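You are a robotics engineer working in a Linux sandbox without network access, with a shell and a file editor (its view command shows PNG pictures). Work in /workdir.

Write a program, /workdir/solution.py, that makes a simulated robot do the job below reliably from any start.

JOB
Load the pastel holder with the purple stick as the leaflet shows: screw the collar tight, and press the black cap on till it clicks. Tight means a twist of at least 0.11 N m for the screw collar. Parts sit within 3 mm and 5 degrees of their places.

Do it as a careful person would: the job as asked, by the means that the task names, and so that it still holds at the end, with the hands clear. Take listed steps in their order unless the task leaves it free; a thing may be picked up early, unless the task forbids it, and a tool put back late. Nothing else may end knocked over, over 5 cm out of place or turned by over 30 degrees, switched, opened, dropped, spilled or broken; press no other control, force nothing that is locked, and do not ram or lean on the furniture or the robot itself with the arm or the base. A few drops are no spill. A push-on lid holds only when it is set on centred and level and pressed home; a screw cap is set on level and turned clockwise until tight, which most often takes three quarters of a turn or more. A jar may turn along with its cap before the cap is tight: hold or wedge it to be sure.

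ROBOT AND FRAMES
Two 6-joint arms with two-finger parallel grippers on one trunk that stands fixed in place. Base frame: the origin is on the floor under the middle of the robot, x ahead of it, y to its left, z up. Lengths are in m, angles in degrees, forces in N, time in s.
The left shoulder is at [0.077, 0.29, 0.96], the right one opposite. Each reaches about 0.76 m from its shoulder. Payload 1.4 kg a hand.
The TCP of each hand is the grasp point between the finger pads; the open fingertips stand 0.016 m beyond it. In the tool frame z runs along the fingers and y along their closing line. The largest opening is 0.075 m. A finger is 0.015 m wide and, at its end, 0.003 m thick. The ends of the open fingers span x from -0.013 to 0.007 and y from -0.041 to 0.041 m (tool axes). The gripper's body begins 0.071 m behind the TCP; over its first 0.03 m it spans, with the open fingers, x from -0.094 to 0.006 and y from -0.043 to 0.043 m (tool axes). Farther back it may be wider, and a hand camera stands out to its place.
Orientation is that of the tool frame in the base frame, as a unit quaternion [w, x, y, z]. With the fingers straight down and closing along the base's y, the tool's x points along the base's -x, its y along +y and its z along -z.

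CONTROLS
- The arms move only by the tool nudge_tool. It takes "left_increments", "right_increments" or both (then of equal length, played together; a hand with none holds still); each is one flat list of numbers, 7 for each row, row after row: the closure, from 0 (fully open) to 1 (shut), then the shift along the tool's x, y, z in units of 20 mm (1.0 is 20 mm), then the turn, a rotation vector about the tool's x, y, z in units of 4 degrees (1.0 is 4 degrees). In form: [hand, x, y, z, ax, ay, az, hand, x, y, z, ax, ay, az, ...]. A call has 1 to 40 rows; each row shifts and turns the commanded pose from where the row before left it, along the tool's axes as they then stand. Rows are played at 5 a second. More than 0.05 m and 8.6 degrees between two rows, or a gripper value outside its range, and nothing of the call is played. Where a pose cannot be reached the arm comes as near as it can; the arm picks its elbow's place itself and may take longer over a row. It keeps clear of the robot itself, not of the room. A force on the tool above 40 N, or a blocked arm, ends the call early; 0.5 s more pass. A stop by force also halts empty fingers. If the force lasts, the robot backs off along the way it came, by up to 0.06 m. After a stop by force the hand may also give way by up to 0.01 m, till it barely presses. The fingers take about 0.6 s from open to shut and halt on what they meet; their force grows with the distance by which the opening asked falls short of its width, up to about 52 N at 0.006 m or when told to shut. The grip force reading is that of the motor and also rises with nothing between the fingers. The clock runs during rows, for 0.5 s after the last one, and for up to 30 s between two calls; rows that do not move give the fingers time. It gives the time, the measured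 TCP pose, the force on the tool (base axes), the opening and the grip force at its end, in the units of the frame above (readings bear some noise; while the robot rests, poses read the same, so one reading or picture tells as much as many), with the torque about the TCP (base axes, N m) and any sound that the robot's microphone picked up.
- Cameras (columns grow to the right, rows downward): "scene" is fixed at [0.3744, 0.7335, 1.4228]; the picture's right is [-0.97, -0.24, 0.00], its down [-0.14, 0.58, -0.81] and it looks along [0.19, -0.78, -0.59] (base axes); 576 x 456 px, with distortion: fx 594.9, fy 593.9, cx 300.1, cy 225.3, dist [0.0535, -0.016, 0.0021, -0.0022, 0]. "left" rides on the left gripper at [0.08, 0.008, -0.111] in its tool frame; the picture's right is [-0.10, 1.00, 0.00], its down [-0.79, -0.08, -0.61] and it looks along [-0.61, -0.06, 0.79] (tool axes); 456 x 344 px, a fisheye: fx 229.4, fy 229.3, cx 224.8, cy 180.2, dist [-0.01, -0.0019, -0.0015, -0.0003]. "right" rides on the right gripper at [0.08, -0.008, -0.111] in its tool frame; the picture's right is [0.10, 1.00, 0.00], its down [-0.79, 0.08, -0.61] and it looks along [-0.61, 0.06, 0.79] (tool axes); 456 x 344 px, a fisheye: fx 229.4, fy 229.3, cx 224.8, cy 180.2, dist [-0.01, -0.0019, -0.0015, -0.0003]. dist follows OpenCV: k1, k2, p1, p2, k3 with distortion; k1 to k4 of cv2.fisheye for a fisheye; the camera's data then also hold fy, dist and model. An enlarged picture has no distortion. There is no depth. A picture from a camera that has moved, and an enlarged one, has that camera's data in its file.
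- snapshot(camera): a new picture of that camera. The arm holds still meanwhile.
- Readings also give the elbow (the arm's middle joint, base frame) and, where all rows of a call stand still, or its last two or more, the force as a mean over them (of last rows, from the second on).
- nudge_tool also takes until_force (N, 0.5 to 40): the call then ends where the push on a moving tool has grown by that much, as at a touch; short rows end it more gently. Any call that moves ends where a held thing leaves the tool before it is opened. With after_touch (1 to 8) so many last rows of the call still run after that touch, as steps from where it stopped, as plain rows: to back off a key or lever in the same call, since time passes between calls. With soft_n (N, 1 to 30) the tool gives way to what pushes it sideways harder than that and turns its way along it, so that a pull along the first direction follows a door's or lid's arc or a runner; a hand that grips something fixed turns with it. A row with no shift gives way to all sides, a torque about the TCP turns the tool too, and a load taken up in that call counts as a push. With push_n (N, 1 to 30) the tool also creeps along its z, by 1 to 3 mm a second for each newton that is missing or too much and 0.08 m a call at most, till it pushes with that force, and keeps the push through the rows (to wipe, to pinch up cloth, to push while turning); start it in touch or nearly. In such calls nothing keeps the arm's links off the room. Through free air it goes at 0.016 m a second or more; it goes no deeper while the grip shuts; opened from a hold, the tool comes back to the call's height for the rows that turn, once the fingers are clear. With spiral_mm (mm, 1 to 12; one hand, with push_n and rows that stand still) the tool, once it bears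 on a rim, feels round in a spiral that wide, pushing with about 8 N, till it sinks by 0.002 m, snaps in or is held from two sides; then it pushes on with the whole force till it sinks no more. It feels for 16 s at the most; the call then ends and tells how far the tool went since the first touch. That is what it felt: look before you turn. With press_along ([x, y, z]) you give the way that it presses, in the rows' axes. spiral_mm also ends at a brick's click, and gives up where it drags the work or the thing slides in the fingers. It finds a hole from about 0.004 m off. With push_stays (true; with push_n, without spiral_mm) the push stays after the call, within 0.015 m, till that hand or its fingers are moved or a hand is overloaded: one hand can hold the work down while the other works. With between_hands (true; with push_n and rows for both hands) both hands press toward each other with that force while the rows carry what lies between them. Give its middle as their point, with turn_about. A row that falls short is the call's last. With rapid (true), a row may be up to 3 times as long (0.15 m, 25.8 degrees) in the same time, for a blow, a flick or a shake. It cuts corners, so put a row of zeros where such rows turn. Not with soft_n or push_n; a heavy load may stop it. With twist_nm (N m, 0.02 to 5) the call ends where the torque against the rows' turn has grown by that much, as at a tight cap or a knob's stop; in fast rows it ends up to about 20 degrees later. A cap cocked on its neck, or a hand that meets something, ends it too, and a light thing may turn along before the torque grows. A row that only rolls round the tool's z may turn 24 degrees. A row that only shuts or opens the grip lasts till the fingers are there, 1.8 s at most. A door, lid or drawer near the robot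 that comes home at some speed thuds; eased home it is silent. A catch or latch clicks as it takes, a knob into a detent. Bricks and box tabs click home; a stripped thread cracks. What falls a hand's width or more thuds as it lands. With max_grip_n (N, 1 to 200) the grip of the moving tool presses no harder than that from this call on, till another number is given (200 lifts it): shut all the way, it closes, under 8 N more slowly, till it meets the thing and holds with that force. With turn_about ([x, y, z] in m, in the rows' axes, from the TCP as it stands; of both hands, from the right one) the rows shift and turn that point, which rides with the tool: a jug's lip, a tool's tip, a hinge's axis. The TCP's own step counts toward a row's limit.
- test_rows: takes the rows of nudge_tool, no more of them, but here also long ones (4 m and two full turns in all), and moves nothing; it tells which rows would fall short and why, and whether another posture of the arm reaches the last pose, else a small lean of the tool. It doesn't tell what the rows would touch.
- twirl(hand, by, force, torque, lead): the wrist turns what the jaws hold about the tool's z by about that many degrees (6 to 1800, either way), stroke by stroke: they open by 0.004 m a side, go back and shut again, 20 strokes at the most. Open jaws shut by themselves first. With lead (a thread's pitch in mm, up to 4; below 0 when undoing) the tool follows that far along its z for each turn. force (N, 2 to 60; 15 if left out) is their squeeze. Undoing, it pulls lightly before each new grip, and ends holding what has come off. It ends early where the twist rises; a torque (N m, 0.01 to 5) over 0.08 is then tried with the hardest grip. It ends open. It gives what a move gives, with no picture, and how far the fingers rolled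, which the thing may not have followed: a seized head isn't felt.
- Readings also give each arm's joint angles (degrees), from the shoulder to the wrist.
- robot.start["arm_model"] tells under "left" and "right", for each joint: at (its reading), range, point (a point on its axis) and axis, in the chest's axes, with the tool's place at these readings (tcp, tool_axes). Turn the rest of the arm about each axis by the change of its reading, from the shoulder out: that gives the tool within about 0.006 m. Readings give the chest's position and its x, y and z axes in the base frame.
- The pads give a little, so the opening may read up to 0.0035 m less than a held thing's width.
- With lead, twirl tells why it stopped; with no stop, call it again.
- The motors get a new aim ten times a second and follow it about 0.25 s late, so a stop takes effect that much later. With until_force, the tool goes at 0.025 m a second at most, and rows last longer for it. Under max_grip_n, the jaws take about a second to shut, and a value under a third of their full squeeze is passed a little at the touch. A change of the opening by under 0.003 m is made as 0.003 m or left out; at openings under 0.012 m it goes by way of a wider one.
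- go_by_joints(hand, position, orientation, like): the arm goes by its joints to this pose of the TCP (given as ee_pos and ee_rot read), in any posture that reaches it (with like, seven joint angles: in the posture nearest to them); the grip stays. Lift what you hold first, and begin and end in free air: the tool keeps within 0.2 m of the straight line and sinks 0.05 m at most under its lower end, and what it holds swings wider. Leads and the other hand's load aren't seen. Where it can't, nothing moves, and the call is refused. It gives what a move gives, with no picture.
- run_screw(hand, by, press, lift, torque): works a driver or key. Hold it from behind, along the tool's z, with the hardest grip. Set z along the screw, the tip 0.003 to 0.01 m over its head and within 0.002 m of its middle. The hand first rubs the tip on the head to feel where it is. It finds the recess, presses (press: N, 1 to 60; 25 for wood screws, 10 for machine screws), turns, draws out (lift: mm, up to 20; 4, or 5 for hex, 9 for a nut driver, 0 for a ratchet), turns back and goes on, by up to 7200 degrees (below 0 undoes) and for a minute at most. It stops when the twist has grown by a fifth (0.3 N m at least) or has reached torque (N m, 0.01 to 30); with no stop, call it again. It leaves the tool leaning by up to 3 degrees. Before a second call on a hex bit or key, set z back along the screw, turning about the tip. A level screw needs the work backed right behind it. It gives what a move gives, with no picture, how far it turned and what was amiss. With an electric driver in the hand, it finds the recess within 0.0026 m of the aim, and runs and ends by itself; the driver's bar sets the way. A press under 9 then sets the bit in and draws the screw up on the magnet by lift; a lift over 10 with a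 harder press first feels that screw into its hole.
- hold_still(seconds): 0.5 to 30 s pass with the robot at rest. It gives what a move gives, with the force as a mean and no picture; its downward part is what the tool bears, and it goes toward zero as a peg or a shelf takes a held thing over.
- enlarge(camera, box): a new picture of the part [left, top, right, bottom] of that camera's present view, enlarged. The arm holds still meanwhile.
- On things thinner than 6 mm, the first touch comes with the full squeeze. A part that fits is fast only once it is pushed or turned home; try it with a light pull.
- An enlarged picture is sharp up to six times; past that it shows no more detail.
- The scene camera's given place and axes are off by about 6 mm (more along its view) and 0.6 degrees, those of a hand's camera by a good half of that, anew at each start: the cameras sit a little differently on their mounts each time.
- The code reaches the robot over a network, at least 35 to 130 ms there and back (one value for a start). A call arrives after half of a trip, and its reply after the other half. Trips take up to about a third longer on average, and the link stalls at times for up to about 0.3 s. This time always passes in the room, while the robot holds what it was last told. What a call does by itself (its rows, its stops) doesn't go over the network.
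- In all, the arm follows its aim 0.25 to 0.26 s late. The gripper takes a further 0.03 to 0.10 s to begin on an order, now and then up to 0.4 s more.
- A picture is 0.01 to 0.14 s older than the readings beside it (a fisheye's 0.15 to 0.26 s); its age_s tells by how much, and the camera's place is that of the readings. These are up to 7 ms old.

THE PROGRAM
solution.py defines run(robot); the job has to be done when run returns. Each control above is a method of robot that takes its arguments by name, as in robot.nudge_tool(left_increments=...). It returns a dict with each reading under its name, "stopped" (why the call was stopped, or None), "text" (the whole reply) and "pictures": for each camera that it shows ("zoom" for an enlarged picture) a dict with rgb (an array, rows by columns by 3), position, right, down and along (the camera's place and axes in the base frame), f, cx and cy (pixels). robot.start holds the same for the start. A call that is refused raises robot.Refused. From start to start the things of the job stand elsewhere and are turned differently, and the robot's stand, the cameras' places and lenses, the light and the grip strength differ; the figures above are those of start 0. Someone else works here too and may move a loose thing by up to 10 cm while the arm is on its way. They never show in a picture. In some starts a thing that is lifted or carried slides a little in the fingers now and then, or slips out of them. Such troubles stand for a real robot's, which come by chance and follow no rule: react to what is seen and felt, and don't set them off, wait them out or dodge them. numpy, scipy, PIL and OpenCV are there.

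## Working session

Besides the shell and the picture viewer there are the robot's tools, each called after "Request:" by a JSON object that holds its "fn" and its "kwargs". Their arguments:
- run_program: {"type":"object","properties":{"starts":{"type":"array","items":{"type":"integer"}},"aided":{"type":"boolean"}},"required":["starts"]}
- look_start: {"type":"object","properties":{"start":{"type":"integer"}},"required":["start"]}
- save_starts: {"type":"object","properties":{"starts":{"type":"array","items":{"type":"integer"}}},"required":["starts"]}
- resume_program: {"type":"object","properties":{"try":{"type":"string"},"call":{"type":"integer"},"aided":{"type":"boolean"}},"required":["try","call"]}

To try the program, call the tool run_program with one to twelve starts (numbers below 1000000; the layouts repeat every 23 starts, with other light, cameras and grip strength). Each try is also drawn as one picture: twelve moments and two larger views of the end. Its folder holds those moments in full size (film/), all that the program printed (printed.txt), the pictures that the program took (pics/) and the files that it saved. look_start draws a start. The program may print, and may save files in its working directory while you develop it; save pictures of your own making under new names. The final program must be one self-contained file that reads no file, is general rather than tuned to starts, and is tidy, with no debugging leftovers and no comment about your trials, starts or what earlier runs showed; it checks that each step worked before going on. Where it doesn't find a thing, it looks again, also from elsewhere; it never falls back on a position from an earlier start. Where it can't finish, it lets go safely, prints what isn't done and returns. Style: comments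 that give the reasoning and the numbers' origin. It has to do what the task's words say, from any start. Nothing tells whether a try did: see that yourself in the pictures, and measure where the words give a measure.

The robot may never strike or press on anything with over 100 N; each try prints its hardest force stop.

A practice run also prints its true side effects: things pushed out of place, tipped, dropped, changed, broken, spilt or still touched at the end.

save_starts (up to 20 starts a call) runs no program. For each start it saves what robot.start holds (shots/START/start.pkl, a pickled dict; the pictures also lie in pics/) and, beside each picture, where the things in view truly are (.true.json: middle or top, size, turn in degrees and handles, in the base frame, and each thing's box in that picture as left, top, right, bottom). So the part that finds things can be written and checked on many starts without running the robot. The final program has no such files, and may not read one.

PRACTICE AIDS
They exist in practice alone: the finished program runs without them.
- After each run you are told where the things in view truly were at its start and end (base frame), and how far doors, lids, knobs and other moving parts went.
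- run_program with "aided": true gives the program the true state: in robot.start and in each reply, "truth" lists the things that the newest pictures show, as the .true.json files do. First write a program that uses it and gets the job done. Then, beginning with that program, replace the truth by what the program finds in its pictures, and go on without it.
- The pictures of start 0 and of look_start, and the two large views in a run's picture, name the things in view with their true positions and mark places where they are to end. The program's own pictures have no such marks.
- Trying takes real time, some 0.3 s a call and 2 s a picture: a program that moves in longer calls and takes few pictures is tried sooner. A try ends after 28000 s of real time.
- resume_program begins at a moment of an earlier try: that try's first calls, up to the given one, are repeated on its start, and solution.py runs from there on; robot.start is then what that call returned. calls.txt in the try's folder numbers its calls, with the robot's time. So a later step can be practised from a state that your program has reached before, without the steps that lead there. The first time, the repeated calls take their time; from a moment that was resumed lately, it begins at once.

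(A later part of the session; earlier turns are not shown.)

View /workdir/dev/out/m.png

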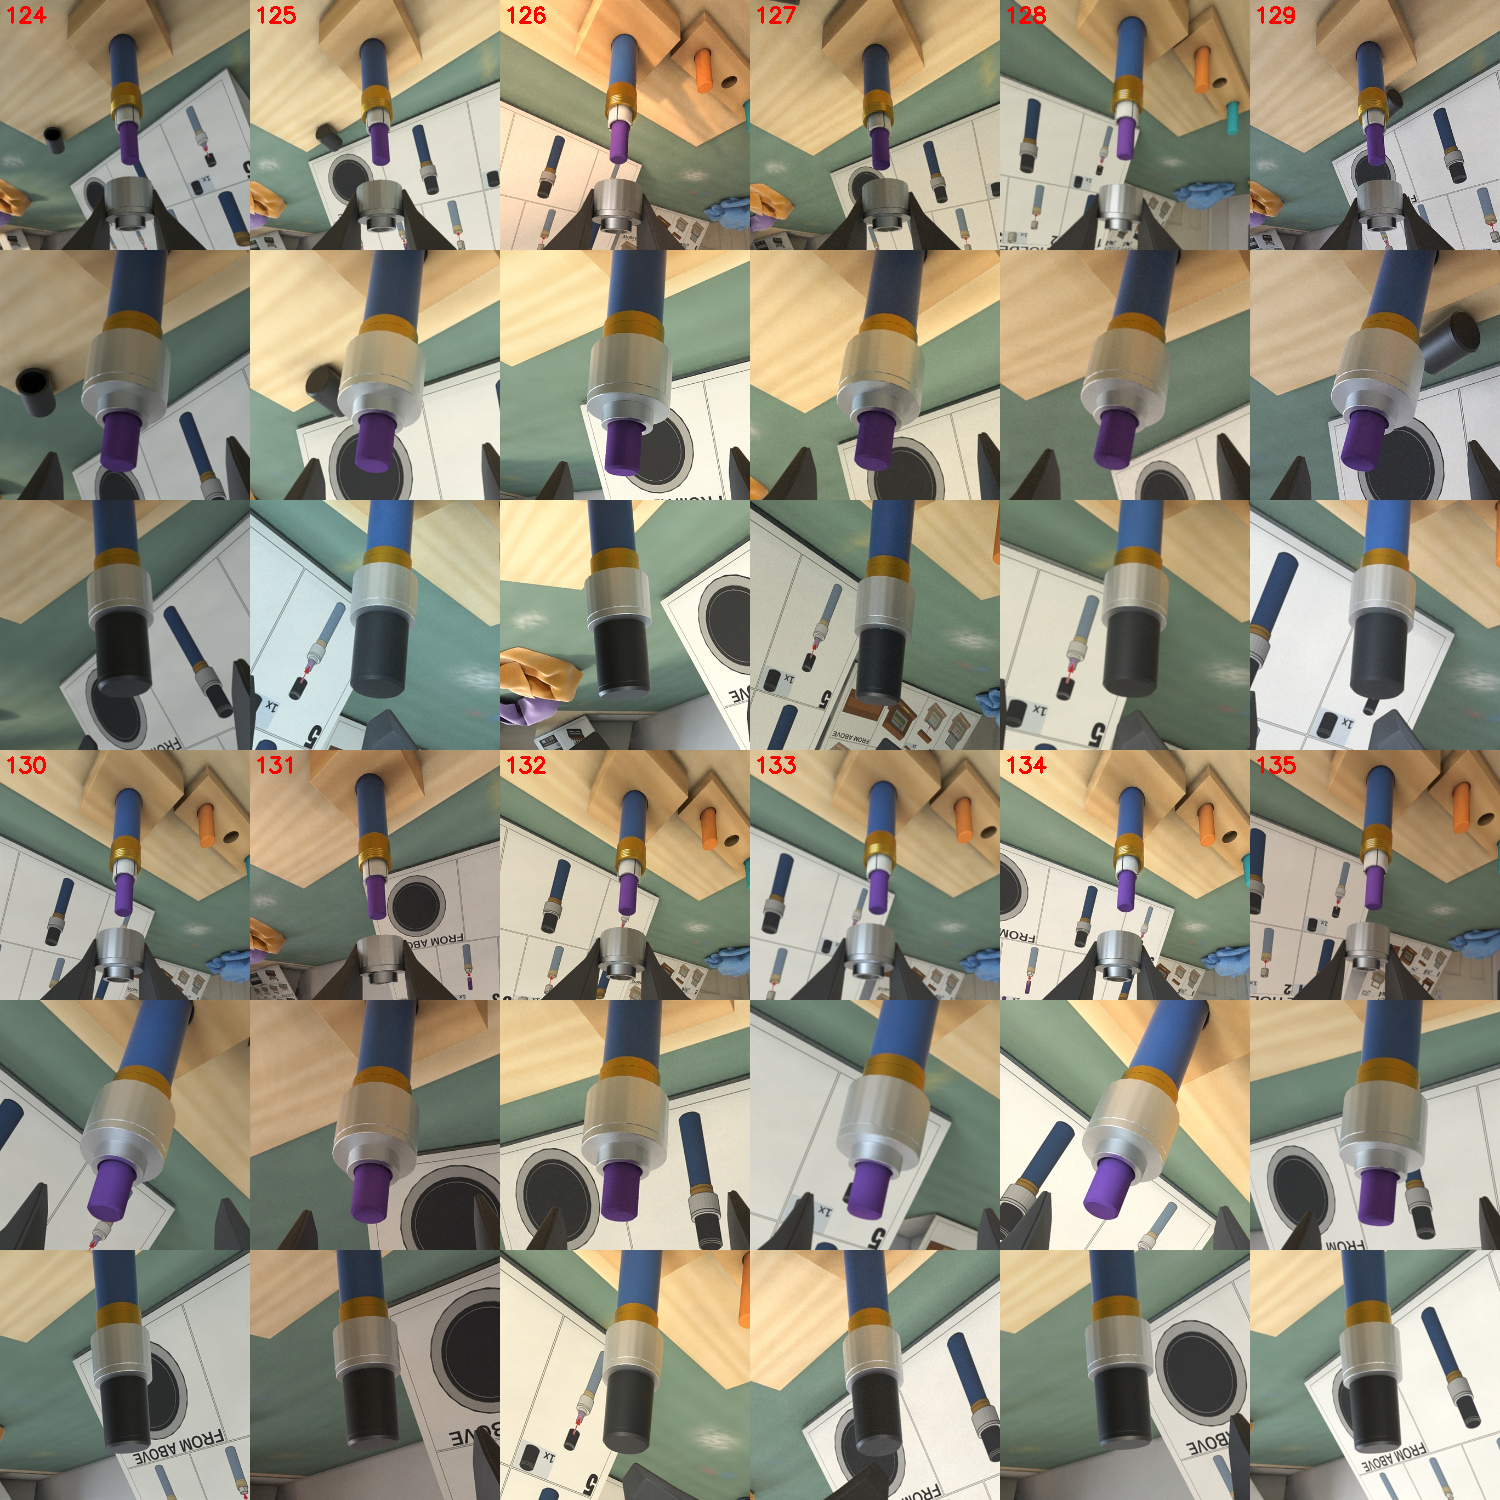

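```bash
cd /workdir; sed -n 900,1400p solution.py
```

```text
    return end * max((0.35 - np.log(rim / middle)) / 0.25, -2)


def upright_vote(views, part):
    """Over 1 if the pictures show that the part has its ends as supposed, under -1 if the other way round."""
    vote = {COLLET: slit_vote, CAP: bore_vote}.get(part.shape)
    return sum(vote(view, part) for view in views) if vote else np.inf


def settle(views, part, reach, lift):
    """Fits the part once more. If it stands or lies flat, the mat or the board gives its height, within lift."""
    upright, lying = abs(part.axis[2]) > np.cos(6 * DEG), abs(part.axis[2]) < np.sin(4 * DEG)
    axis = np.sign(part.axis[2]) * UP if upright else unit(flat(part.axis))
    rest = min((resting(part.shape, part.at, axis, floor) for floor in (TABLE_Z, BOARD_Z)),
               key=lambda rest: norm(rest.at - part.at))
    cov = spread([4 * MM, 4 * MM, 1 * MM], 2 * DEG)
    if (upright or lying) and norm(rest.at - part.at) < 4.5 * MM:
        part.T, cov = rest.T, spread([4 * MM, 4 * MM, lift], [0.1 * DEG, 0.1 * DEG, 3 * DEG])
    fit_things(views, [part], cov, reach)


# ---------------------------------------------------------------- cameras and arms

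class Errors:
    """A linear Kalman filter for the errors of a camera's place and of the arm that carries it."""

    def __init__(self, mean, sd):
        self.x, self.cov = np.array(mean, float), np.diag(np.square(sd))
        self.first_cov = self.cov

    def doubt(self):
        """Takes back most of the trust in the first six errors: the joints' offsets, or a fixed camera's place."""
        self.cov = self.cov + 0.25 * self.first_cov * (np.arange(len(self.x)) < 6)

    def learn(self, B, noise, found, info):
        """found: the twist from the predicted to the fitted camera; info: what the edges gave."""
        S = B @ self.cov @ B.T + noise
        gain = self.cov @ B.T @ np.linalg.inv(S)
        self.x = self.x + gain @ found
        self.cov = self.cov - gain @ (S - np.linalg.inv(np.linalg.inv(S) + info)) @ gain.T


JOINTS = [0, 1, 3, 4, 5, 6]  # of the seven listed angles, the third never moves
SHOULDER, ELBOW, PITCH, SWIVEL = 1, 2, 3, 4
STIFFNESS = np.array([80, 80, 80, 10, 10, 10])  # N m per radian: the torque read against a joint's lag
MID_POSTURE = np.array([30, 35, 75, 45, 90, 0]) * DEG
OPEN = 0.075


class Arm:
    """Kinematics, calibration and motion of one arm. Poses are true ones unless called 'read'."""

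    def __init__(self, rig, hand):
        self.rig, self.hand = rig, hand
        start = rig.reply
        model = start['arm_model'][hand]
        chest = pose(Rotation.from_matrix(np.array(start['chest axes']).T).as_matrix(), start['chest position'])
        self.zero = np.radians(model['at'])[JOINTS]
        self.axes = unit(np.array(model['axis'])[JOINTS]) @ chest[:3, :3].T
        self.points = apply(chest, np.array(model['point'])[JOINTS])
        self.limits = np.radians(model['range'])[JOINTS]
        self.home = chest @ pose(Rotation.from_matrix(np.array(model['tool_axes']).T).as_matrix(), model['tcp'])
        self.base = self.points[0]
        self.side = np.sign(self.base[1])
        # Columns: per joint an offset, a gain, a bow, a sag under load and a backlash; then the
        # base's place and lean, the two long links' lengths and the camera's mount.
        self.errors = Errors(
            np.r_[np.zeros(18), np.array([0, 0, 0.15, 1, 0.5, 0]) * DEG,
                  np.array([0.2, 0.1, 0.03, 0.03, 0.09, 0.07]) * DEG, np.zeros(13)],
            np.r_[[2 * DEG] * 6, [0.015] * 6, [0.01] * 6, np.array([0.01, 0.2, 0.3, 0.7, 0.7, 0.3]) * DEG,
                  [0.03 * DEG] * 6, [15 * MM] * 3, [1 * DEG] * 2, [2 * MM] * 2,
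                  2.5 * MM, 2.5 * MM, 5.5 * MM, [0.3 * DEG] * 3])
        self.command = self.read_pose()
        self.closure = float(np.clip(1 - self.opening / OPEN, 0, 1))
        self.sense = np.zeros(6)  # the way each joint last moved
        self.drag = np.array([0.3, 1.3, 0.9, 0.8, 0.65, 0.55]) * DEG  # the lag of a moving joint
        self.overshoot = np.zeros(6)  # how far the last fine strokes ended from their aim
        self.mounted = False  # whether the camera's place on the hand has been measured
        self.failures = []  # the tool poses at which something went wrong

    def reading(self, name):
        return self.rig.reply[f'{self.hand}_{name}']

    @property
    def opening(self):
        return self.reading('opening')

    def read_pose(self):
        w, x, y, z = self.reading('ee_rot')
        return pose(Rotation.from_quat([x, y, z, w]).as_matrix(), self.reading('ee_pos'))

    def read_joints(self):
        """The angles, refined by the tool's position, which is read five times as finely."""
        q = np.radians(self.reading('joint angles'))[JOINTS]
        T, J, _ = self.forward(q)
        miss = twist_between(T, self.read_pose())
        W = np.r_[[1 / (0.1 * MM)] * 3, [1 / (0.05 * DEG)] * 3]
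        A = J * W[:, None]
        return q + np.linalg.solve(A.T @ A + np.eye(6) / (0.05 * DEG) ** 2, A.T @ (W * miss))

    def forward(self, q):
        """The read pose at these angles, its Jacobian and a point on each joint's axis."""
        R, p = np.eye(3), np.zeros(3)
        axes, points = np.empty((6, 3)), np.empty((6, 3))
        for j in range(6):
            axes[j], points[j] = R @ self.axes[j], R @ self.points[j] + p
            R = R @ rot(self.axes[j] * (q[j] - self.zero[j]))
            p = points[j] - R @ self.points[j]
        T = pose(R, p) @ self.home
        return T, np.vstack([np.cross(axes, T[:3, 3] - points).T, axes.T]), points

    def rates(self, q, point):
        """How a point of the tool frame moves per radian of each joint."""
        T, J, _ = self.forward(q)
        return J[:3] + np.cross(J[3:].T, T[:3, :3] @ point).T

    def error_rates(self, q, sense):
        """The tool's twist per unit of each of the arm's errors."""
        T, J, points = self.forward(q)
        # Weights (N) of upper arm, forearm, wrist and hand, at their middles: only their ratios matter.
        loads = [(15, (points[1] + points[2]) / 2, 1), (10, (points[2] + points[3]) / 2, 2),
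                 (5, points[4], 3), (8, T[:3, 3] - 0.11 * T[:3, 2], 5)]
        moment = np.array([sum(w * np.cross(UP, at - points[j]) @ J[3:, j] for w, at, last in loads if last >= j)
                           for j in range(6)])
        off = q - MID_POSTURE
        lean = [np.r_[np.cross(e, T[:3, 3] - self.base), e] for e in np.eye(3)[:2]]
        links = [np.r_[unit(points[j + 1] - points[j]), 0, 0, 0] for j in (1, 2)]
        return np.hstack([J, J * off, J * off ** 2, J * moment, -J * sense, np.eye(6)[:, :3],
                          np.array(lean + links).T])

    def error(self, q, sense):
        return self.error_rates(q, sense) @ self.errors.x[:-6]

    def tool(self):
        """Where the tool truly is."""
        return twisted(self.read_pose(), self.error(self.read_joints(), self.sense))

    def solve(self, read, seed):
        """Joint angles for a read pose, or None."""
        q = np.array(seed, float)
        weight = np.array([1, 1, 1, 0.2, 0.2, 0.2])
        for _ in range(25):
            T, J, _ = self.forward(q)
            miss = twist_between(T, read) * weight
            if norm(miss) < 0.02 * MM:
                return q
            J = J * weight[:, None]
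            step = J.T @ np.linalg.solve(J @ J.T + 1e-5 * np.eye(6), miss)
            q = np.clip(q + step * min(1, 0.5 / np.abs(step).max()), *self.limits.T)
        return None

    def postures(self, reads):
        """Joint angles for many read poses (n x 4 x 4) at once, in closed form; NaN where too far.

        The first joint turns a plane that holds the wrist's middle; three joints bend in that plane.
        """
        up = self.axes[0] * np.sign(self.axes[0][2])
        out = unit(flat(self.points[5] - self.base))
        frame = np.array([out, np.cross(up, out), up])
        wrist_home = self.points[4] + self.axes[4] * ((self.points[5] - self.points[4]) @ self.axes[4])
        reads = np.concatenate([reads, [self.home]])
        wrist = (reads[:, :3, :3] @ apply(inverse(self.home), wrist_home) + reads[:, :3, 3] - self.base) @ frame.T
        yaw = np.arctan2(wrist[:, 1], wrist[:, 0])
        R = Rotation.from_rotvec(-yaw[:, None] * UP).as_matrix() @ frame @ reads[:, :3, :3]
        pitch, swivel = np.arctan2(R[:, 2, 2], R[:, 0, 2]), np.arcsin(np.clip(R[:, 1, 2], -1, 1))
        hinge = np.cos(pitch)[:, None] * R[:, 2] - np.sin(pitch)[:, None] * R[:, 0]
        roll = -np.arctan2(hinge[:, 1], hinge[:, 0])
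        shoulder, elbow, knuckle = ((self.points[1:4] - self.base) @ frame.T) @ [1, 0, 1j]  # in the plane
        wrist = np.hypot(wrist[:, 0], wrist[:, 1]) + 1j * wrist[:, 2]
        span = wrist - np.exp(1j * (pitch - pitch[-1])) * (wrist[-1] - knuckle) - shoulder
        upper, fore, far = abs(elbow - shoulder), abs(knuckle - elbow), np.abs(span)
        with np.errstate(invalid='ignore'):
            lift = np.angle(span) + np.arccos((far ** 2 + upper ** 2 - fore ** 2) / (2 * far * upper))
            drop = np.angle(span) - np.arccos((far ** 2 + fore ** 2 - upper ** 2) / (2 * far * fore))
        q = np.stack([yaw, lift, drop - lift, pitch - drop, swivel, roll], 1)
        z = self.home[:3, 2]
        ways = np.array([up, -frame[1], -frame[1], -frame[1], np.cross(z, frame[1]), z])
        q = self.zero + (q[:-1] - q[-1]) * np.sign((ways * self.axes).sum(1))
        middle = self.limits.mean(1)
        return middle + (q - middle + np.pi) % (2 * np.pi) - np.pi

    def rough_joints(self, poses):
        """Joint angles for many true poses, allowing for the largest errors: the base's and the joints' offsets."""
        offsets, place, lean = self.errors.x[:6], self.errors.x[30:33], [*self.errors.x[33:35], 0]
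        return self.postures(inverse(turned(pose(np.eye(3), place), rot(lean), self.base)) @ poses) - offsets

    def strain(self, poses):
        """0 for an easy posture, 1 at 5 degrees from a joint's stop or at a nearly straight elbow."""
        q = self.rough_joints(poses)
        room = np.minimum(q - self.limits[:, 0], self.limits[:, 1] - q) / DEG
        room[:, 2] = np.minimum(room[:, 2], (q[:, 2] / DEG - 25) / 1.5)
        room[:, 4] -= 10  # the wrist locks where this joint nears its stops
        return np.nan_to_num((np.maximum(25 - room.min(1), 0) / 20) ** 2, nan=np.inf)

    def joints_for(self, T, seed=None, sense=None):
        """Joint angles that truly put the tool at T, or None."""
        sense = self.sense if sense is None else sense
        if seed is None:
            seed = self.rough_joints(T[None])[0]
            if np.isnan(seed).any():
                return None
        for _ in range(2):
            if seed is None:
                return None
            seed = self.solve(twisted(T, -self.error(seed, sense)), seed)
        return seed

    def failure(self, T, what):
        """The trouble to be raised; the pose is noted, so that the next plan is another one."""
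        self.failures.append(T)
        return Trouble(f'the {self.hand} arm {what}, at {T[:3, 3].round(3)}')

    def failures_near(self, poses):
        """For each pose, how often something went wrong within 60 mm and 10 degrees of it."""
        return sum((np.linalg.norm(poses[:, :3, 3] - T[:3, 3], axis=1) < 0.06)
                   & ((poses[:, :3, :3] * T[:3, :3]).sum((1, 2)) > 1 + 2 * np.cos(10 * DEG)) for T in self.failures)

    def place_camera(self, view):
        """Corrects a picture of this hand's camera by what is known of the errors."""
        read, tool = self.read_pose(), self.tool()
        mount = self.errors.x[-6:]
        view.T = tool @ inverse(read) @ view.given @ pose(rot(mount[3:]), mount[:3])
        arm = self.error_rates(self.read_joints(), self.sense)
        arm[:3] += np.cross(arm[3:].T, view.eye - tool[:3, 3]).T
        view.rates = np.hstack([arm, block_diag(view.T[:3, :3], view.T[:3, :3])])

    def play(self, reads, **options):
        """Commands these read poses, one a row."""
        for first in range(0, len(reads), 40):
            rows = []
            for T in reads[first:first + 40]:
                step = inverse(self.command) @ T
                rows += [self.closure, *(step[:3, 3] / 0.02), *(rotvec(step[:3, :3]) / (4 * DEG))]
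                self.command = T
            self.rig.call('nudge_tool', **{f'{self.hand}_increments': [float(v) for v in rows]}, **options)
            short = next((v for k, v in self.rig.reply.items() if 'out of reach' in k), None)
            stopped = self.rig.reply['stopped']
            if stopped or short:
                self.command = self.read_pose()  # after a stop, the robot does the same
                if not stopped:
                    self.rebase()
                raise self.failure(T, f'was stopped ({stopped or short})')

    def rebase(self):
        """Makes the robot's command the one kept here: rows are relative, and long arcs leave it millimetres off."""
        x, y, z, w = Rotation.from_matrix(self.command[:3, :3]).as_quat()
        self.rig.call('go_by_joints', hand=self.hand, position=self.command[:3, 3].tolist(),
                      orientation=[float(v) for v in (w, x, y, z)], like=list(self.reading('joint angles')))

    def play_joints(self, path):
        """Commands these joint angles, with rows between where a step would be too long."""
        reads, last = [], self.command
        for q in path:
            T = self.forward(np.clip(q, *self.limits.T))[0]
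            reads += between(last, T, 0.045, 8 * DEG)
            last = T
        self.play(reads)

    def follow(self, path, push=None, ramp=(1, 1)):
        """Takes the joints along the path, each led by the lag that its friction causes.

        Without a push, the lead is taken back at the end, so that friction holds each joint in place.
        A push (a wrench in the tool frame) is made by stretching each joint's spring by its share:
        a mere shift of the command would push sideways as much as ahead.
        """
        path = np.array([self.read_joints(), *path])
        ahead = np.minimum(np.arange(len(path) - 1) + 4, len(path) - 1)
        travel = path[ahead] - path[np.maximum(ahead - 4, 0)]
        ways = np.where(np.abs(travel) > 0.1 * DEG, np.sign(travel), 0)
        for way in ways:
            self.sense = np.where(way, way, self.sense)
        commands = list(path[1:] + ways * self.drag)
        if push is None:
            self.play_joints(commands + commands[-1:] + [path[-1]] * 2)
        else:
            for command, q, share in zip(commands, path[1:], np.linspace(*ramp, len(commands))):
                T, J, _ = self.forward(q)
                command += share * J.T @ np.r_[T[:3, :3] @ push[:3], T[:3, :3] @ push[3:]] / STIFFNESS
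            self.play_joints(commands + commands[-1:])

    def press(self, push, start, end):
        """Changes the push from one share of it to another, from where the tool now is."""
        self.follow([self.read_joints()] * 4, push, (start, end))

    def relax(self):
        self.play_joints([self.read_joints()] * 3)

    def line(self, *targets, step=0.012, turn=4 * DEG):
        """Joint angles along straight lines through the targets."""
        last, q, path = self.tool(), self.read_joints(), []
        sense = self.sense
        for target in targets:
            end = self.joints_for(target, q)
            if end is not None:
                sense = np.where(np.abs(end - q) > 0.1 * DEG, np.sign(end - q), sense)
            for T in between(last, target, step, turn):
                q = self.joints_for(T, q, sense)
                if q is None:
                    raise self.failure(T, 'is out of reach')
                path.append(q)
            last = target
        return path

    def move(self, *targets, **pace):
        self.follow(self.line(*targets, **pace))

    def miss(self, tip, goal):
        """How far from the goal the shoulder alone would lower the tip (a point in the tool frame)."""
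        at, arc = apply(self.tool(), tip), self.rates(self.read_joints(), tip)[:, SHOULDER]
        return norm(at + arc / arc[2] * (goal[2] - at[2]) - goal)

    def aim(self, tip, goal, within):
        """Brings the tip onto the arc on which the shoulder alone lowers it to the goal.

        Small steps of many joints end in stick-slip jumps of millimetres. A single joint that backs
        off by a degree and comes again repeats to 0.2 degrees, and friction holds the others.
        """
        for attempt in range(8):
            if self.miss(tip, goal) < within * (1 + 0.1 * attempt):
                return
            q, at = self.read_joints(), apply(self.tool(), tip)
            rates = self.rates(q, tip)
            arc = rates[:, SHOULDER] / rates[2, SHOULDER]
            # The wrist's pitch moves the tip in and out, unless the hand is level; then the elbow does.
            reach = PITCH if norm(np.cross(arc, rates[:, PITCH])) > 0.12 else ELBOW
            used = [SHOULDER, reach, SWIVEL]
            step, way = np.zeros(6), np.zeros(6)
            step[used] = np.linalg.solve(rates[:, used], goal - at)
            for joint in used[1:]:
                if abs(step[joint]) * norm(np.cross(arc, rates[:, joint])) > 0.4 * within:
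                    way[joint] = -np.sign(rates[2, joint]) if abs(rates[2, joint]) > 0.05 else 1.0
            gap = -step[SHOULDER] * rates[2, SHOULDER]
            step *= np.abs(way)
            if gap < 3 * MM:  # the stroke would end too near the goal's height
                step[SHOULDER] = (5 * MM - gap) / rates[2, SHOULDER]
            lead = self.drag * np.where(way, way, np.sign(step))
            end = q + step + lead - np.abs(way) * self.overshoot
            back = np.where(way, q + way * (np.minimum(way * step, 0) - 0.8 * DEG) - lead, end)
            self.play_joints([back] * 3 + [(back + end) / 2] + [end] * 3)
            self.sense = np.where(lead, np.sign(lead), self.sense)
            self.overshoot += 0.3 * np.abs(way) * np.clip(self.read_joints() - q - step, -DEG, DEG)
            self.relax()

    def sink(self, tip, height):
        """Lowers the tip by the shoulder alone, with 5 N at most. Returns how far it stays too high."""
        q = self.read_joints()
        down = np.eye(6)[SHOULDER] / -self.rates(q, tip)[2, SHOULDER]  # angles per metre
        left = apply(self.tool(), tip)[2] - height
        asked, most = 0.0, left + 8 * MM
        while left > 1 * MM and asked < most:
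            steps = np.linspace(asked, min(asked + max(left, 2 * MM), most), 2 + int(left / (2.5 * MM)))
            asked = steps[-1]
            self.sense[SHOULDER] = np.sign(down[SHOULDER])
            self.play_joints([q + np.sign(down) * self.drag + down * d for d in (*steps, asked)])
            left = apply(self.tool(), tip)[2] - height
        self.relax()
        return left

    def rise(self, height):
        """Lifts the hand by the shoulder alone."""
        q = self.read_joints()
        up = np.eye(6)[SHOULDER] / self.rates(q, np.zeros(3))[2, SHOULDER]
        self.follow([q + up * h for h in np.linspace(0, height, 3 + int(height / 0.008))[1:]])

    def back_off(self, shift):
        """Moves away in a straight line; where the joints cannot follow it, the shoulder lifts the hand."""
        try:
            path = self.line(shifted(self.tool(), shift), step=0.008)
        except Trouble:
            self.rise(norm(shift))
        else:
            self.follow(path)

    def grip(self, opening, force=None, rows=3):
        self.closure = float(np.clip(1 - opening / OPEN, 0, 1))
        self.play([self.command] * rows, **({'max_grip_n': force} if force else {}))

    def solids(self, berth=0.0):
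        """The hand, the forearm and the upper arm, where they are."""
        points = self.forward(self.read_joints())[2]
        links = [Thing(LINK, pose(swing(UP, points[j + 1] - points[j]), points[j])) for j in (SHOULDER, ELBOW)]
        return [Thing(s.shape, s.T, berth) for s in hand_solids(self.opening, self.tool()) + links]


def between(A, B, step, turn):
    """Poses on the straight way from A (left out) to B."""
    twist = twist_between(A, B)
    count = max(1, int(np.ceil(max(norm(twist[:3]) / step, norm(twist[3:]) / turn))))
    return [twisted(A, twist * k / count) for k in range(1, count + 1)]


class Rig:
    """The robot's two arms and three cameras."""

    def __init__(self, robot):
        self.robot, self.reply = robot, robot.start
        self.arms = {hand: Arm(self, hand) for hand in ('left', 'right')}
        self.scene_errors = Errors(np.zeros(6), [10 * MM] * 3 + [0.6 * DEG] * 3)
        self.lenses = {name: View(picture) for name, picture in robot.start['pictures'].items()}
        self.mounts = {hand: inverse(arm.read_pose()) @ self.lenses[hand].given for hand, arm in self.arms.items()}
        self.balances = {camera: [] for camera in self.lenses}
        self.board = None
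        self.sounds = []

    def call(self, name, **arguments):
        try:
            self.reply = getattr(self.robot, name)(**arguments)
        except self.robot.Refused as reason:
            raise Trouble(f'a move was refused: {reason}')
        if self.reply.get('heard'):
            self.sounds.append(str(self.reply['heard']))

    def errors(self, camera):
        return self.arms[camera].errors if camera in self.arms else self.scene_errors

    def place(self, camera, view):
        if camera in self.arms:
            self.arms[camera].place_camera(view)
            view.noise = spread(0.25 * MM, 0.05 * DEG)
        else:
            view.T, view.rates = twisted(view.given, self.scene_errors.x), np.eye(6)
            view.noise = spread(0.02 * MM, 0.002 * DEG)
        view.camera = camera
        view.cov = view.rates @ self.errors(camera).cov @ view.rates.T + view.noise
        view.screens = [s for arm in self.arms.values() for s in arm.solids() if s.gap(view.eye) > 5 * MM]
        return view

    def lens(self, camera):
        """The camera as it stands now, without a new picture."""
        view = self.lenses[camera]
        if camera in self.arms:
            view.given = self.arms[camera].read_pose() @ self.mounts[camera]
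        return self.place(camera, view)

    def balanced(self, view):
        if self.balances[view.camera]:
            view.tint(np.median(self.balances[view.camera], 0))
        return view

    def look(self, camera):
        """A whole picture. Each camera's first three pictures of the mat give its colour cast."""
        view = self.place(camera, View(self.robot.snapshot(camera=camera)['pictures'][camera]))
        if len(self.balances[camera]) < 3 and (gains := white_balance(view)) is not None:
            self.balances[camera].append(gains)
        return self.balanced(view)

    def look_at(self, camera, point, width):
        """An enlarged picture, that wide (m) at the point, but at most six times enlarged."""
        lens = self.lens(camera)
        half = min(max(width / 2 * lens.focal[0] / norm(point - lens.eye), 38), 160)
        middle = np.clip(lens.project(point), half, lens.size - half)
        frame = [int(round(v)) for v in (*(middle - half), *(middle + half))]
        return self.balanced(self.place(camera, View(self.robot.enlarge(camera=camera, box=frame)['pictures']['zoom'])))

    def calibrate(self, view, things):
        """Learns the camera's errors from the board's outline in this picture.

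        False if the picture belies what was known: under half of the outline is where it should
        be, or the camera is off by more than five standard deviations. Nothing is learnt then.
        """
        predicted = view.T.copy()
        doubt = np.sqrt(np.trace(view.cov[3:, 3:]) + np.trace(view.cov[:3, :3]) / 0.3 ** 2) * view.focal[0]
        reaches = np.geomspace(np.clip(3 * doubt, 10, 45), 3, 4)
        info, count, shown = locate_camera(view, lambda eye: board_edges(self.board, eye), wood_step, reaches, things)
        found = twist_between(predicted, view.T)
        if count < max(0.5 * shown, 25) or found @ np.linalg.solve(view.cov, found) > 25:
            view.T = predicted
            return shown < 50
        self.errors(view.camera).learn(view.rates, view.noise, found, info)
        view.cov = np.linalg.inv(np.linalg.inv(view.cov) + info)
        return True

    def board_shift(self, things):
        """How the board has moved on the table, by the scene camera; None if its outline is not near its place."""
        view = self.look('scene')
        # The camera is moved as the board could have, the other way round.
        rates = np.array([[1, 0, 0, 0, 0, 0], [0, 1, 0, 0, 0, 0], [*np.cross(UP, view.eye - self.board[:3, 3]), *UP]]).T
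        view.cov = rates @ np.diag([8 * MM, 8 * MM, 2 * DEG]) ** 2 @ rates.T + view.noise
        before = view.T.copy()
        _, count, shown = locate_camera(view, lambda eye: board_edges(self.board, eye), wood_step, (12, 6, 3), things)
        if shown < 50:
            return np.eye(4)
        if count < 0.35 * shown:
            return None
        moved = before @ inverse(view.T) @ self.board
        return pose(rot(azimuth(moved[:3, 0]) * UP), flat(moved[:3, 3]) + BOARD_Z * UP) @ inverse(self.board)

    def calibrate_mount(self, hand):
        """Learns where the camera sits on its hand from the open fingers' outlines."""
        arm = self.arms[hand]
        tool = arm.tool()
        view = self.look_at(hand, tool[:3, 3] - 0.006 * tool[:3, 2], 0.125)
        rates, noise = view.rates.copy(), spread(0.2 * MM, 0.02 * DEG)
        rates[:, :-6] = 0
        view.cov = rates @ arm.errors.cov @ rates.T + noise
        predicted = view.T.copy()
        info, count, _ = locate_camera(view, lambda eye: finger_edges(tool, arm.opening), dark_step,
                                       (40, 20, 10, 5, 3), screened=False)
        arm.mounted = count >= 60
        if arm.mounted:
            arm.errors.learn(rates, noise, twist_between(predicted, view.T), info)
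```

```bash
cd /workdir; sed -n 1400,1860p solution.py
```

```text
            arm.errors.learn(rates, noise, twist_between(predicted, view.T), info)


# ---------------------------------------------------------------- planning

# How high on each part its wall may be held (m from its middle); the first height is the best.
HOLD_HEIGHTS = {COLLET: (0.008, -0.006), STICK: (0.016, -0.016), COLLAR: (-0.002, -0.010), CAP: (0.002, 0.012, -0.012)}
PAD = 0.008       # the part's axis passes this far beyond the TCP, half way to the fingertips
SHALLOW = 0.012   # or this far, where the fingertips have no room beside it
SPARE = 0.018     # the fingers come with this much more opening than the part is wide
LEANS = np.radians(np.arange(-135, 136, 7.5))
SPINS = np.radians(np.arange(0, 360, 10))


def grasp_pose(height, lean, spin, depth=PAD):
    """The tool in the part's frame."""
    return pose(tool_axes(spin, lean), height * UP) @ pose(np.eye(3), -depth * UP)


def span(shape, grasp):
    """How wide the part is between the fingers."""
    return 2 * np.where(np.abs(grasp[..., 2, 1]) > 0.7, shape.half, shape.radius)


def grasp_table(shape):
    """A row of grasps is one way to hold the part; along it the hand goes round the part's axis.

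    Also gives each row a cost for a less sure hold. The last rows pinch the part's ends, high
    enough to have the rim of an open end on the pad.
    """
    rows = [(grasp_pose(height, lean, 0, depth), 0.4 * (k > 0) + 0.4 * (depth > PAD))
            for k, height in enumerate(HOLD_HEIGHTS[shape]) for depth in (PAD, SHALLOW) for lean in LEANS]
    rows += [(grasp_pose(0, 90 * DEG, 0, shape.radius + 0.001) @ pose(rot(roll * UP), np.zeros(3)), 0.5)
             for roll in (-90 * DEG, 90 * DEG)]
    return (np.array([[pose(rot(spin * UP), np.zeros(3)) @ grasp for spin in SPINS] for grasp, _ in rows]),
            np.array([cost for _, cost in rows]))


GRASPS, HOLD_COSTS = ({shape: grasp_table(shape)[k] for shape in HOLD_HEIGHTS} for k in (0, 1))


def way_out(T):
    """The way off a part: between back along the fingers and straight up."""
    return unit(1.5 * UP - T[..., :3, 2])


def opening_for(width, bold):
    return width + (SPARE / 2 if bold else SPARE)


def pose_costs(arm, poses, opening, obstacles, ways, bold=False):
    """The cost of each tool pose, by the arm's strain and the hand's clearance there and on its ways out.

    A bold pose leaves the fingertips half their usual room, and may be missed by 2 mm where they
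    come down on the floor: the hand is lowered gently.
    """
    radii = poses[:, :3, 3] - arm.points[SHOULDER]
    arcs = UP - radii * [1, 1, 0] * radii[:, 2:] / (radii[:, :2] ** 2).sum(1, keepdims=True)
    # The last 10 mm are gone on the shoulder's arc. Near the pose, less than ample room has its cost.
    shifts = [0 * UP, 0.01 * arcs, 0.02 * ways, 0.045 * ways]
    stations = [poses.copy() for _ in shifts]
    for station, shift in zip(stations, shifts):
        station[:, :3, 3] += shift + (2 * MM * UP if bold else 0)
    costs = np.max([arm.strain(station) for station in stations], 0)
    solids = hand_solids(opening)
    groups = (solids[2:], 6 * MM), (solids[:2], (1 if bold else 2) * MM)  # the hand's body, the fingertips
    for station, amples in zip(stations, ((16, 6), (0, 10), (0, 0), (0, 0))):
        for (group, needed), ample in zip(groups, np.array(amples) * MM):
            costs[costs > 1] = np.inf
            live = np.isfinite(costs)
            if live.any():
                gaps = clearance(station[live], group, obstacles)
                costs[live] += np.where(gaps < needed, np.inf, 0.3 * np.maximum(ample - gaps, 0) / abs(ample - needed))
    return costs + arm.failures_near(stations[2])


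def grasp_costs(arm, part, obstacles, rows, bold=False, upward=False):
    """The cost of each grasp on the part where it is; only the rows that are marked are tried."""
    grasps = GRASPS[part.shape]
    table, widths = np.full(grasps.shape[:2], np.inf), span(part.shape, grasps)
    for width in np.unique(widths[rows]):
        chosen = rows[:, None] & (widths == width)
        poses = part.T @ grasps[chosen]
        costs = pose_costs(arm, poses, opening_for(width, bold), obstacles, UP if upward else way_out(poses), bold)
        # A tilted closing line drags the part along its support. Across the arm it is placed best.
        across = np.cross(UP, unit(flat(part.at - arm.base)))
        table[chosen] = costs + (poses[:, 2, 1] / np.sin(35 * DEG)) ** 2 + 0.1 * (1 - poses[:, :3, 1] @ across)
    return table


def sight_costs(arm, shape):
    """The cost of each grasp on the upright part for what the two hands' cameras then see of its lower end.

    The own camera must look at it from the side, best with the hand leaning by 40 degrees over
    the camera. The hand must come from its own side, so that the other can look on from the other.
    """
    grasps = GRASPS[shape]
    sight = -shape.half * UP - (grasps @ arm.rig.mounts[arm.hand][:, 3])[..., :3]
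    across = arm.side * np.arctan2(sight[..., 1], sight[..., 0])
    off = (np.arctan2(-grasps[..., 2, 0], -grasps[..., 2, 2]) - 40 * DEG) / (52 * DEG)
    costs = 0.6 * off ** 2 + 0.3 * np.maximum(across + 30 * DEG, 0) ** 2
    return np.where((np.abs(off) < 1) & (across < 25 * DEG), costs, np.inf)


def route(arm, goal, solids, obstacles, unknown):
    """Joint angles on a clear way to the goal: both ends are raised by the shoulder as far as needed.

    unknown is the space in which things may stand unseen; the way keeps out of it where it can.
    """
    start, end = arm.read_joints(), arm.joints_for(goal)
    if end is None:
        raise arm.failure(goal, 'is out of reach')
    back = np.eye(6)[1] * np.sign(arm.forward(start)[1][2, 1])
    pace = np.array([3.5, 3.5, 4, 6, 6, 7]) * DEG
    best = None
    for first, second in sorted(np.ndindex(5, 5), key=sum):
        corners = [start, start + back * first * 7 * DEG, end + back * second * 7 * DEG, end]
        path = [q for a, b in zip(corners, corners[1:])
                for q in np.linspace(a, b, 1 + int(np.ceil(np.abs((b - a) / pace).max())))[1:]]
        fine = np.array([start, *path])
        fine = np.stack([fine[:-1], (fine[:-1] + fine[1:]) / 2], 1).reshape(-1, 6)
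        poses = np.array([twisted(arm.forward(q)[0], arm.error(q, arm.sense)) for q in (*fine, end)])
        shortfall, count = 0.0, np.arange(len(poses))
        for group, margin in (([unknown], 0.005), (obstacles, 0.025)):
            # The arm strays by up to 2 cm under way; near its ends the way may be as tight as they are.
            gaps = clearance(poses, solids, group)
            wanted = np.minimum(margin, np.minimum(gaps[0] + 0.002 * count, gaps[-1] + 0.002 * count[::-1]))
            shortfall += max((wanted - gaps).max(), 0)
        if best is None or shortfall < best[0] - 0.002:
            best = shortfall, path, gaps.min() - min(gaps[0], gaps[-1], 0.008)
        if shortfall < 0.001:
            break
    if best[2] < -0.001:
        raise arm.failure(goal, 'finds no clear way')
    return best[1] or [end]


def viewpoint(arm, point, obstacles, unknown, heading, distance, dip):
    """A tool pose whose camera sees the point from about this heading, distance and dip, well clear of all."""
    poses, costs = [], []
    for turn in np.radians(np.arange(-90, 91, 15)):
        for further in (0, 0.03, 0.06, 0.1):
            for steeper in max(35 * DEG - dip, 0) + np.radians([-20, -10, 0, 10, 20]):  # 15 degrees at least
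                for above in np.radians([10, 25]):  # how far above the picture's middle, clear of the fingers
                    sight = np.cos(dip + steeper) * level(heading + turn) - np.sin(dip + steeper) * UP
                    R = tool_axes(heading + turn, 52 * DEG - (dip + steeper) + above)
                    poses.append(pose(R, point - (distance + further) * sight - R @ arm.rig.mounts[arm.hand][:3, 3]))
                    costs.append(abs(turn) + 8 * further + abs(steeper) + 0.3 * above)
    poses = np.array(poses)
    costs = np.array(costs) + np.where(arm.strain(poses) < 0.8, arm.strain(poses), np.inf) + arm.failures_near(poses)
    order = [i for i in np.argsort(costs) if np.isfinite(costs[i])]
    for i in order:
        eye = apply(poses[i], arm.rig.mounts[arm.hand][:3, 3])
        if (clearance(poses[i:i + 1], hand_solids(OPEN), obstacles)[0] > 0.03
                and clearance(poses[i:i + 1], hand_solids(OPEN), [unknown])[0] > 0.015
                and not any(o.hides(point[None], eye)[0] for o in obstacles if o.gap(point) > 0.012)):
            return poses[i]
    return None


# ---------------------------------------------------------------- the table and what is on it

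PARTS = (COLLET, STICK, COLLAR, CAP)  # in the leaflet's order
# The height of each part's middle over the barrel's: the cup is 16 mm deep, the collet's floor 3 mm
# thick, the collar's shoulder comes down on the collet and the cap on the collar's shoulder.
SEATS = {BARREL: 0.0, COLLET: 0.0505, STICK: 0.067, COLLAR: 0.060, CAP: 0.0865}
# The collar rests three turns of 1.5 mm higher before it is screwed down, the cap 1 mm before it clicks.
RESTS = {**SEATS, COLLAR: SEATS[COLLAR] + 0.0045, CAP: SEATS[CAP] + 0.001}
# Each hand's views of its half of the table: a point (from the board's middle), heading, distance and dip.
SURVEY = [((-0.04, 0.12), 0, 0.30, 62), ((0.03, 0.03), -40, 0.30, 45), ((0.04, 0.14), 15, 0.26, 38)]
# Each new search goes wider, and looks from other sides: the width beside the board's middle, and a turn.
SEARCHES = [(0.36, 0), (0.45, 25), (0.55, -25)]
LITTER = box((-200, 130), (-400, 400), (-8, 55))  # where loose parts may be, as high as the stick
EXACT = spread(0.01 * MM, 0.001 * DEG)
LIKELY, SURE = 30, 55  # evidence for a part; a likely one is kept only till a better is found
BERTH = 0.025  # on top of the usual margins: the robot itself halts an arm up to 45 mm short of the other


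class Room:
    """What is known of the things on the table, and the ways to find it out."""

    def __init__(self, robot):
        self.rig = Rig(robot)
        self.arms = self.rig.arms
        self.leaflet = self.edge = None  # the poses of the leaflet's foot and of the table's near edge
        self.loose = {}                  # the parts that lie about, where they were last seen
        self.strength = {}               # how strongly the pictures spoke for each of them
        self.laid = {}                   # where parts were laid down, and are first looked for
        self.seated = {BARREL: 0.0}      # the parts in the holder, with their heights
        self.held = {}                   # for an arm, its part in the tool frame
        self.vain_searches = 0

    def other(self, arm):
        return self.arms['left' if arm.hand == 'right' else 'right']

    def holds(self, arm):
        """Whether the fingers still stand as wide as the part; the pads give by up to 3.5 mm."""
        part = self.held.get(arm)
        return part is not None and -4 * MM < arm.opening - span(part.shape, inverse(part.T)) < 1.5 * MM

    def on_axis(self, shape, height):
        return standing(shape, apply(self.rig.board, SOCKET + (BARREL.half + height) * UP))

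    def stack(self):
        return {shape: self.on_axis(shape, height) for shape, height in self.seated.items()}

    def fixtures(self):
        board = self.rig.board
        return ([Thing(shape, board) for shape in (BOARD, BLOCK, RACK)]
                + [standing(STICK, p) for p in apply(board, RACK_STICKS)]
                + [Thing(LEAFLET, self.leaflet), Thing(TRUNK, np.eye(4))])

    def around(self, but=None):
        """All that stands around the holder; the board comes first."""
        return self.fixtures() + [part for shape, part in self.loose.items() if shape is not but]

    def things(self, but=None):
        return self.around(but) + list(self.stack().values())

    def floors(self, point, margin):
        """The heights, of the board's and the mat's, that are found within the margin of the point."""
        out = (np.abs(apply(inverse(self.rig.board), point)[:2]) - BOARD_HALF).max()
        return [z for z, there in ((BOARD_Z, out < margin), (TABLE_Z, out >= -margin)) if there]

    # ------------------------------------------------------------ getting about

    def obstacles(self, arm):
        return self.things() + self.other(arm).solids(BERTH)

    def travel(self, arm, goal):
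        load = hand_solids(max(arm.opening, OPEN * (1 - arm.closure))) + ([self.held[arm]] if arm in self.held else [])
        arm.follow(route(arm, goal, load, self.obstacles(arm), Thing(LITTER, self.rig.board)))
        before = arm.read_pose()
        arm.rebase()
        if norm(twist_between(before, arm.read_pose())[:3]) > 0.7 * MM:
            arm.relax()  # pictures are a quarter of a second old: the next must show the hand at rest

    def park(self, arm):
        """Draws the hand back and outward, out of the other's way and of the scene camera's sight of the board."""
        goal = pose(tool_axes(0.5 * arm.side, 10 * DEG), arm.base + [0.15, 0.08 * arm.side, 0.09])
        if norm(arm.tool()[:3, 3] - goal[:3, 3]) > 0.03:
            self.travel(arm, goal)

    def peer(self, arm, point, heading, distance, dip, keep_off=()):
        """Sends the empty hand to where its camera sees the point; False if there is no such place."""
        if self.holds(arm):
            raise Trouble(f'the {arm.hand} hand is not free')
        spot = viewpoint(arm, point, self.obstacles(arm) + list(keep_off), Thing(LITTER, self.rig.board),
                         heading, distance, dip)
        if spot is None:
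            return False
        arm.closure = 0.0
        try:
            self.travel(arm, spot)
        except Trouble as trouble:
            print(trouble)
            arm.relax()
            return False
        return True

    def orient(self, camera):
        """A picture in which the board's outline corrects what is known of the camera's and its arm's errors.

        If the outline is not where it should be, the board may have moved; if it has not, what
        was learnt before is doubted.
        """
        errors = self.rig.errors(camera)
        known = errors.cov
        for remedy in (None, self.track_board, errors.doubt):
            if remedy:
                remedy()
            view = self.rig.look(camera)
            if self.rig.calibrate(view, self.things()[1:] + [part.moved(a.tool()) for a, part in self.held.items()]):
                return view
        errors.cov = known
        return view

    # ------------------------------------------------------------ finding

    def locate_board(self):
        """Finds the board roughly. From then on all places are reckoned from it."""
        for camera in ('scene', 'scene', 'left', 'right'):
            score, board = find_board(self.rig.look(camera))
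            if score > 0.45:
                self.rig.board = board
                self.leaflet = shifted(board, BOARD_HALF[0] * board[:3, 0])  # till it is seen, as near as it can be
                self.rig.calibrate(self.rig.look('scene'), self.things()[1:])
                return
            for arm in self.arms.values():  # a hand may be in the way
                arm.rise(0.03)
        raise Trouble('the loading board is not to be seen')

    def track_board(self):
        """The board is loose, and takes along what is on it."""
        shift = self.rig.board_shift(self.things()[1:])
        if shift is None:
            score, board = find_board(self.rig.look('scene'))
            far = norm(board[:3, 3] - self.rig.board[:3, 3]) > 0.01
            shift = board @ inverse(self.rig.board) if score > 0.45 and far else np.eye(4)
        corners = Thing(BOARD, self.rig.board).skin
        if np.abs(apply(shift, corners) - corners).max() > 2 * MM:
            self.loose = {shape: part.moved(shift) if BOARD_Z in self.floors(part.at, 0) else part
                          for shape, part in self.loose.items()}
            self.rig.board = shift @ self.rig.board

    def survey(self, turn):
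        """Pictures of the table from six places and from the scene camera."""
        views = []
        for arm in self.arms.values():
            self.park(self.other(arm))
            for (x, y), heading, distance, dip in SURVEY:
                point = apply(self.rig.board, [x, y * arm.side, 0])
                if self.peer(arm, point, (heading + turn) * arm.side * DEG, distance, dip * DEG):
                    if not arm.mounted:
                        self.rig.calibrate_mount(arm.hand)
                    views.append(self.orient(arm.hand))
        self.park(arm)
        views.append(self.orient('scene'))
        if self.edge is None:
            things = [t for t in self.things()[1:] if t.shape is not LEAFLET]
            score, foot = find_border(views, self.rig.board, things, paper, 0.09, 0.3)
            self.leaflet = foot if score > 0.3 else self.leaflet
            self.edge = find_border(views, self.rig.board, things, mat, -0.3, -0.115)[1]
        return views

    def on_table(self, points, width):
        """Which points lie between the table's edge and the leaflet, within that width beside the board's middle."""
        beyond = apply(inverse(self.leaflet), points)
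        return ((np.abs(apply(inverse(self.rig.board), points)[..., 1]) < width)
                & (apply(inverse(self.edge), points)[..., 0] > 0.005)
                & ((beyond[..., 0] < -0.004) | ((np.abs(beyond[..., 1]) > 0.24) & (beyond[..., 0] < 0.1))))

    def certainty(self, shape):
        return self.strength.get(shape, SURE) if shape in self.loose else 0.0

    def search(self, width, turn):
        """Surveys the table and inspects each spot that looks like a part whose place is not known."""
        views = self.survey(turn)
        fixed = self.fixtures()[1:] + list(self.stack().values())
        for kind in ((STICK,), (CAP,), (COLLAR, COLLET)):
            spots = [spot for _, spot in blobs(views, kind[0], fixed, lambda points: self.on_table(points, width))[:8]]
            for shape in kind:
                if shape in self.loose and not any(norm(flat(spot - self.loose[shape].at)) < 0.03 for spot in spots):
                    del self.loose[shape]
            for spot in spots:
                missing = [shape for shape in kind if shape not in self.seated and self.certainty(shape) < SURE]
                if missing and not any(part.gap(spot) < 0.012 for part in self.loose.values()):
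                    self.inspect(missing, spot, turn)

    def glance(self, arm, point, heading, dip):
        """An enlarged picture of the point from about that heading, in a list; empty if the arm cannot get there."""
        self.park(self.other(arm))
        if not self.peer(arm, point, heading, 0.21, dip):
            return []
        self.orient(arm.hand)
        return [self.rig.look_at(arm.hand, point, 0.11)]

    def inspect(self, shapes, point, turn=0):
        """Looks closely at the spot from two sides, and notes which of these parts is there, and how."""
        arm = min(self.arms.values(), key=lambda a: norm(point - a.base))
        views = [view for aside in (turn + 35, turn - 35)
                 for view in self.glance(arm, point, azimuth(point - arm.base) + aside * arm.side * DEG, 50 * DEG)]
        if not views:
            return
        strength, share, part = recognise(views, shapes, point, 0.028, self.floors(point, 0.035), self.things())
        if (strength < max(LIKELY, self.certainty(part.shape)) or share < 0.42
                or any(fixture.gap(part.at) < 0 for fixture in self.fixtures())):
            return
        vote = upright_vote(views, part)
        for arm in (arm, self.other(arm)):
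            if abs(vote) < 1:  # the cap's ends are told along its axis, the collet's across it
                away = flat(part.axis) if part.shape is CAP else np.cross(UP, part.axis)
                more = self.glance(arm, part.at, azimuth(away * np.sign(away @ (part.at - arm.base))), 40 * DEG)
                for view in more:
                    view.screens += self.things()
                    vote += upright_vote([view], self.refit(view, part))
        if part.shape is STICK:  # its ends are alike: the higher one, or the nearer, is easier to take
            vote = np.sign(part.axis @ (UP - 0.3 * unit(flat(part.at - arm.base))))
        part = standing(part.shape, part.at, part.axis * (-1 if vote < -0.3 else 1))
        settle(views, part, 0.003, 0.1 * MM)
        self.loose[part.shape], self.strength[part.shape] = part, strength

    @staticmethod
    def refit(view, part):
        """The part as this view has it; the camera's height over the table is known to a millimetre."""
        seen = Thing(part.shape, part.T)
        view.cov = EXACT
        settle([view], seen, 0.012, 1 * MM)
        return seen

    def find(self, shape):
        """Where the part lies."""
        if shape in self.laid:
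            self.inspect([shape], self.laid.pop(shape))
        for width, turn in SEARCHES:
            if shape not in self.loose:
                self.search(width, turn)
        if shape not in self.loose:
            self.vain_searches += 1
            raise (Trouble if self.vain_searches < 3 else GiveUp)(f'the {shape.name} is nowhere to be seen')
        return self.loose[shape]

    def confirm(self, arm, part):
        """The part as the hand over it sees it; None if it is no longer there."""
        view = self.rig.look_at(arm.hand, part.at, 2 * part.shape.half + 0.045)
        view.screens += self.things(part.shape)
        if len(shown_edges(view, part, ())[0]) < 50:
            return part
        seen = self.refit(view, part)
        return seen if evidence([view], seen)[1] > 0.33 else None

    # ------------------------------------------------------------ measuring at the holder

    def watch(self, arm, point):
        """Sends the other hand to look at the point across this hand's sight, and leaves this one room to come down."""
        helper, tool = self.other(arm), arm.tool()
        heading = azimuth(point - self.rig.lens(arm.hand).eye) - helper.side * 90 * DEG
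        lower = [Thing(s.shape, s.T, BERTH) for s in hand_solids(arm.opening, shifted(tool, -0.05 * UP))[4:]]
        if not self.peer(helper, point, heading, 0.22, 25 * DEG, lower):
            raise Trouble('no second view of the holder can be had')
        self.orient(helper.hand)

    def measure(self, arm, stack, guesses, riding):
        """Fits the holder and one more part to both hands' pictures, placed as this arm has them.

        A true fit meets 0.43 of the part's edge points or more, one of thin air under 0.3.
        Returns the part, or None.
        """
        low, high = stack[BARREL].end(1) - 0.025 * UP, max((part.end(1) for part, _ in guesses), key=lambda p: p[2])
        views = [self.rig.look_at(a.hand, (low + high) / 2, high[2] - low[2] + 0.025) for a in (arm, self.other(arm))]
        views[0].cov = EXACT
        views[1].cov = views[1].cov + spread(2 * MM, 0.3 * DEG)
        share, part = fit_on_stack(views, list(stack.values()), guesses, riding)
        if share < 0.38:
            return None
        for view in views:
            view.screens += stack.values()
        return standing(part.shape, part.at, -part.axis) if upright_vote(views, part) < -1 else part

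    def gauge(self, arm, stack):
        """Measures the held part, which may have slid down or tipped in the fingers, and the holder under it."""
        tool = arm.tool()
        part, closing = self.held[arm].moved(tool), tool[:3, 1]
        across = unit(np.cross(closing, UP))
        R = block_diag(*[np.array([across, closing, np.cross(across, closing)]).T] * 2)
        guesses = [(Thing(part.shape, shifted(turned(part.T, rot(tip * DEG * closing), part.at), -slid * MM * UP)),
                    R @ spread(np.array(shifts) * MM, np.array([1, turn, 1]) * DEG) @ R.T)
                   for slid, tip, shifts, turn in ((0, 0, (1.3, 0.8, 1.3), 3), (3, 0, (2.5, 1.2, 3.5), 4),
                                                   (13, 0, (2.5, 1.2, 4), 4),
                                                   (3, 10, (4, 1.2, 5), 6), (3, -10, (4, 1.2, 5), 6))]
        part = self.measure(arm, stack, guesses, False)
        if part is not None:
            self.held[arm] = part.moved(inverse(tool))
        return part is not None

    def seat_of(self, shape, afresh):
        """The part as it sits on the holder and its height over the barrel; (None, None) if it is not there.

        A hand that has it in sight looks from where it is; afresh, both look from other places.
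        """
        stack = {s: thing for s, thing in self.stack().items() if s is not shape}
```

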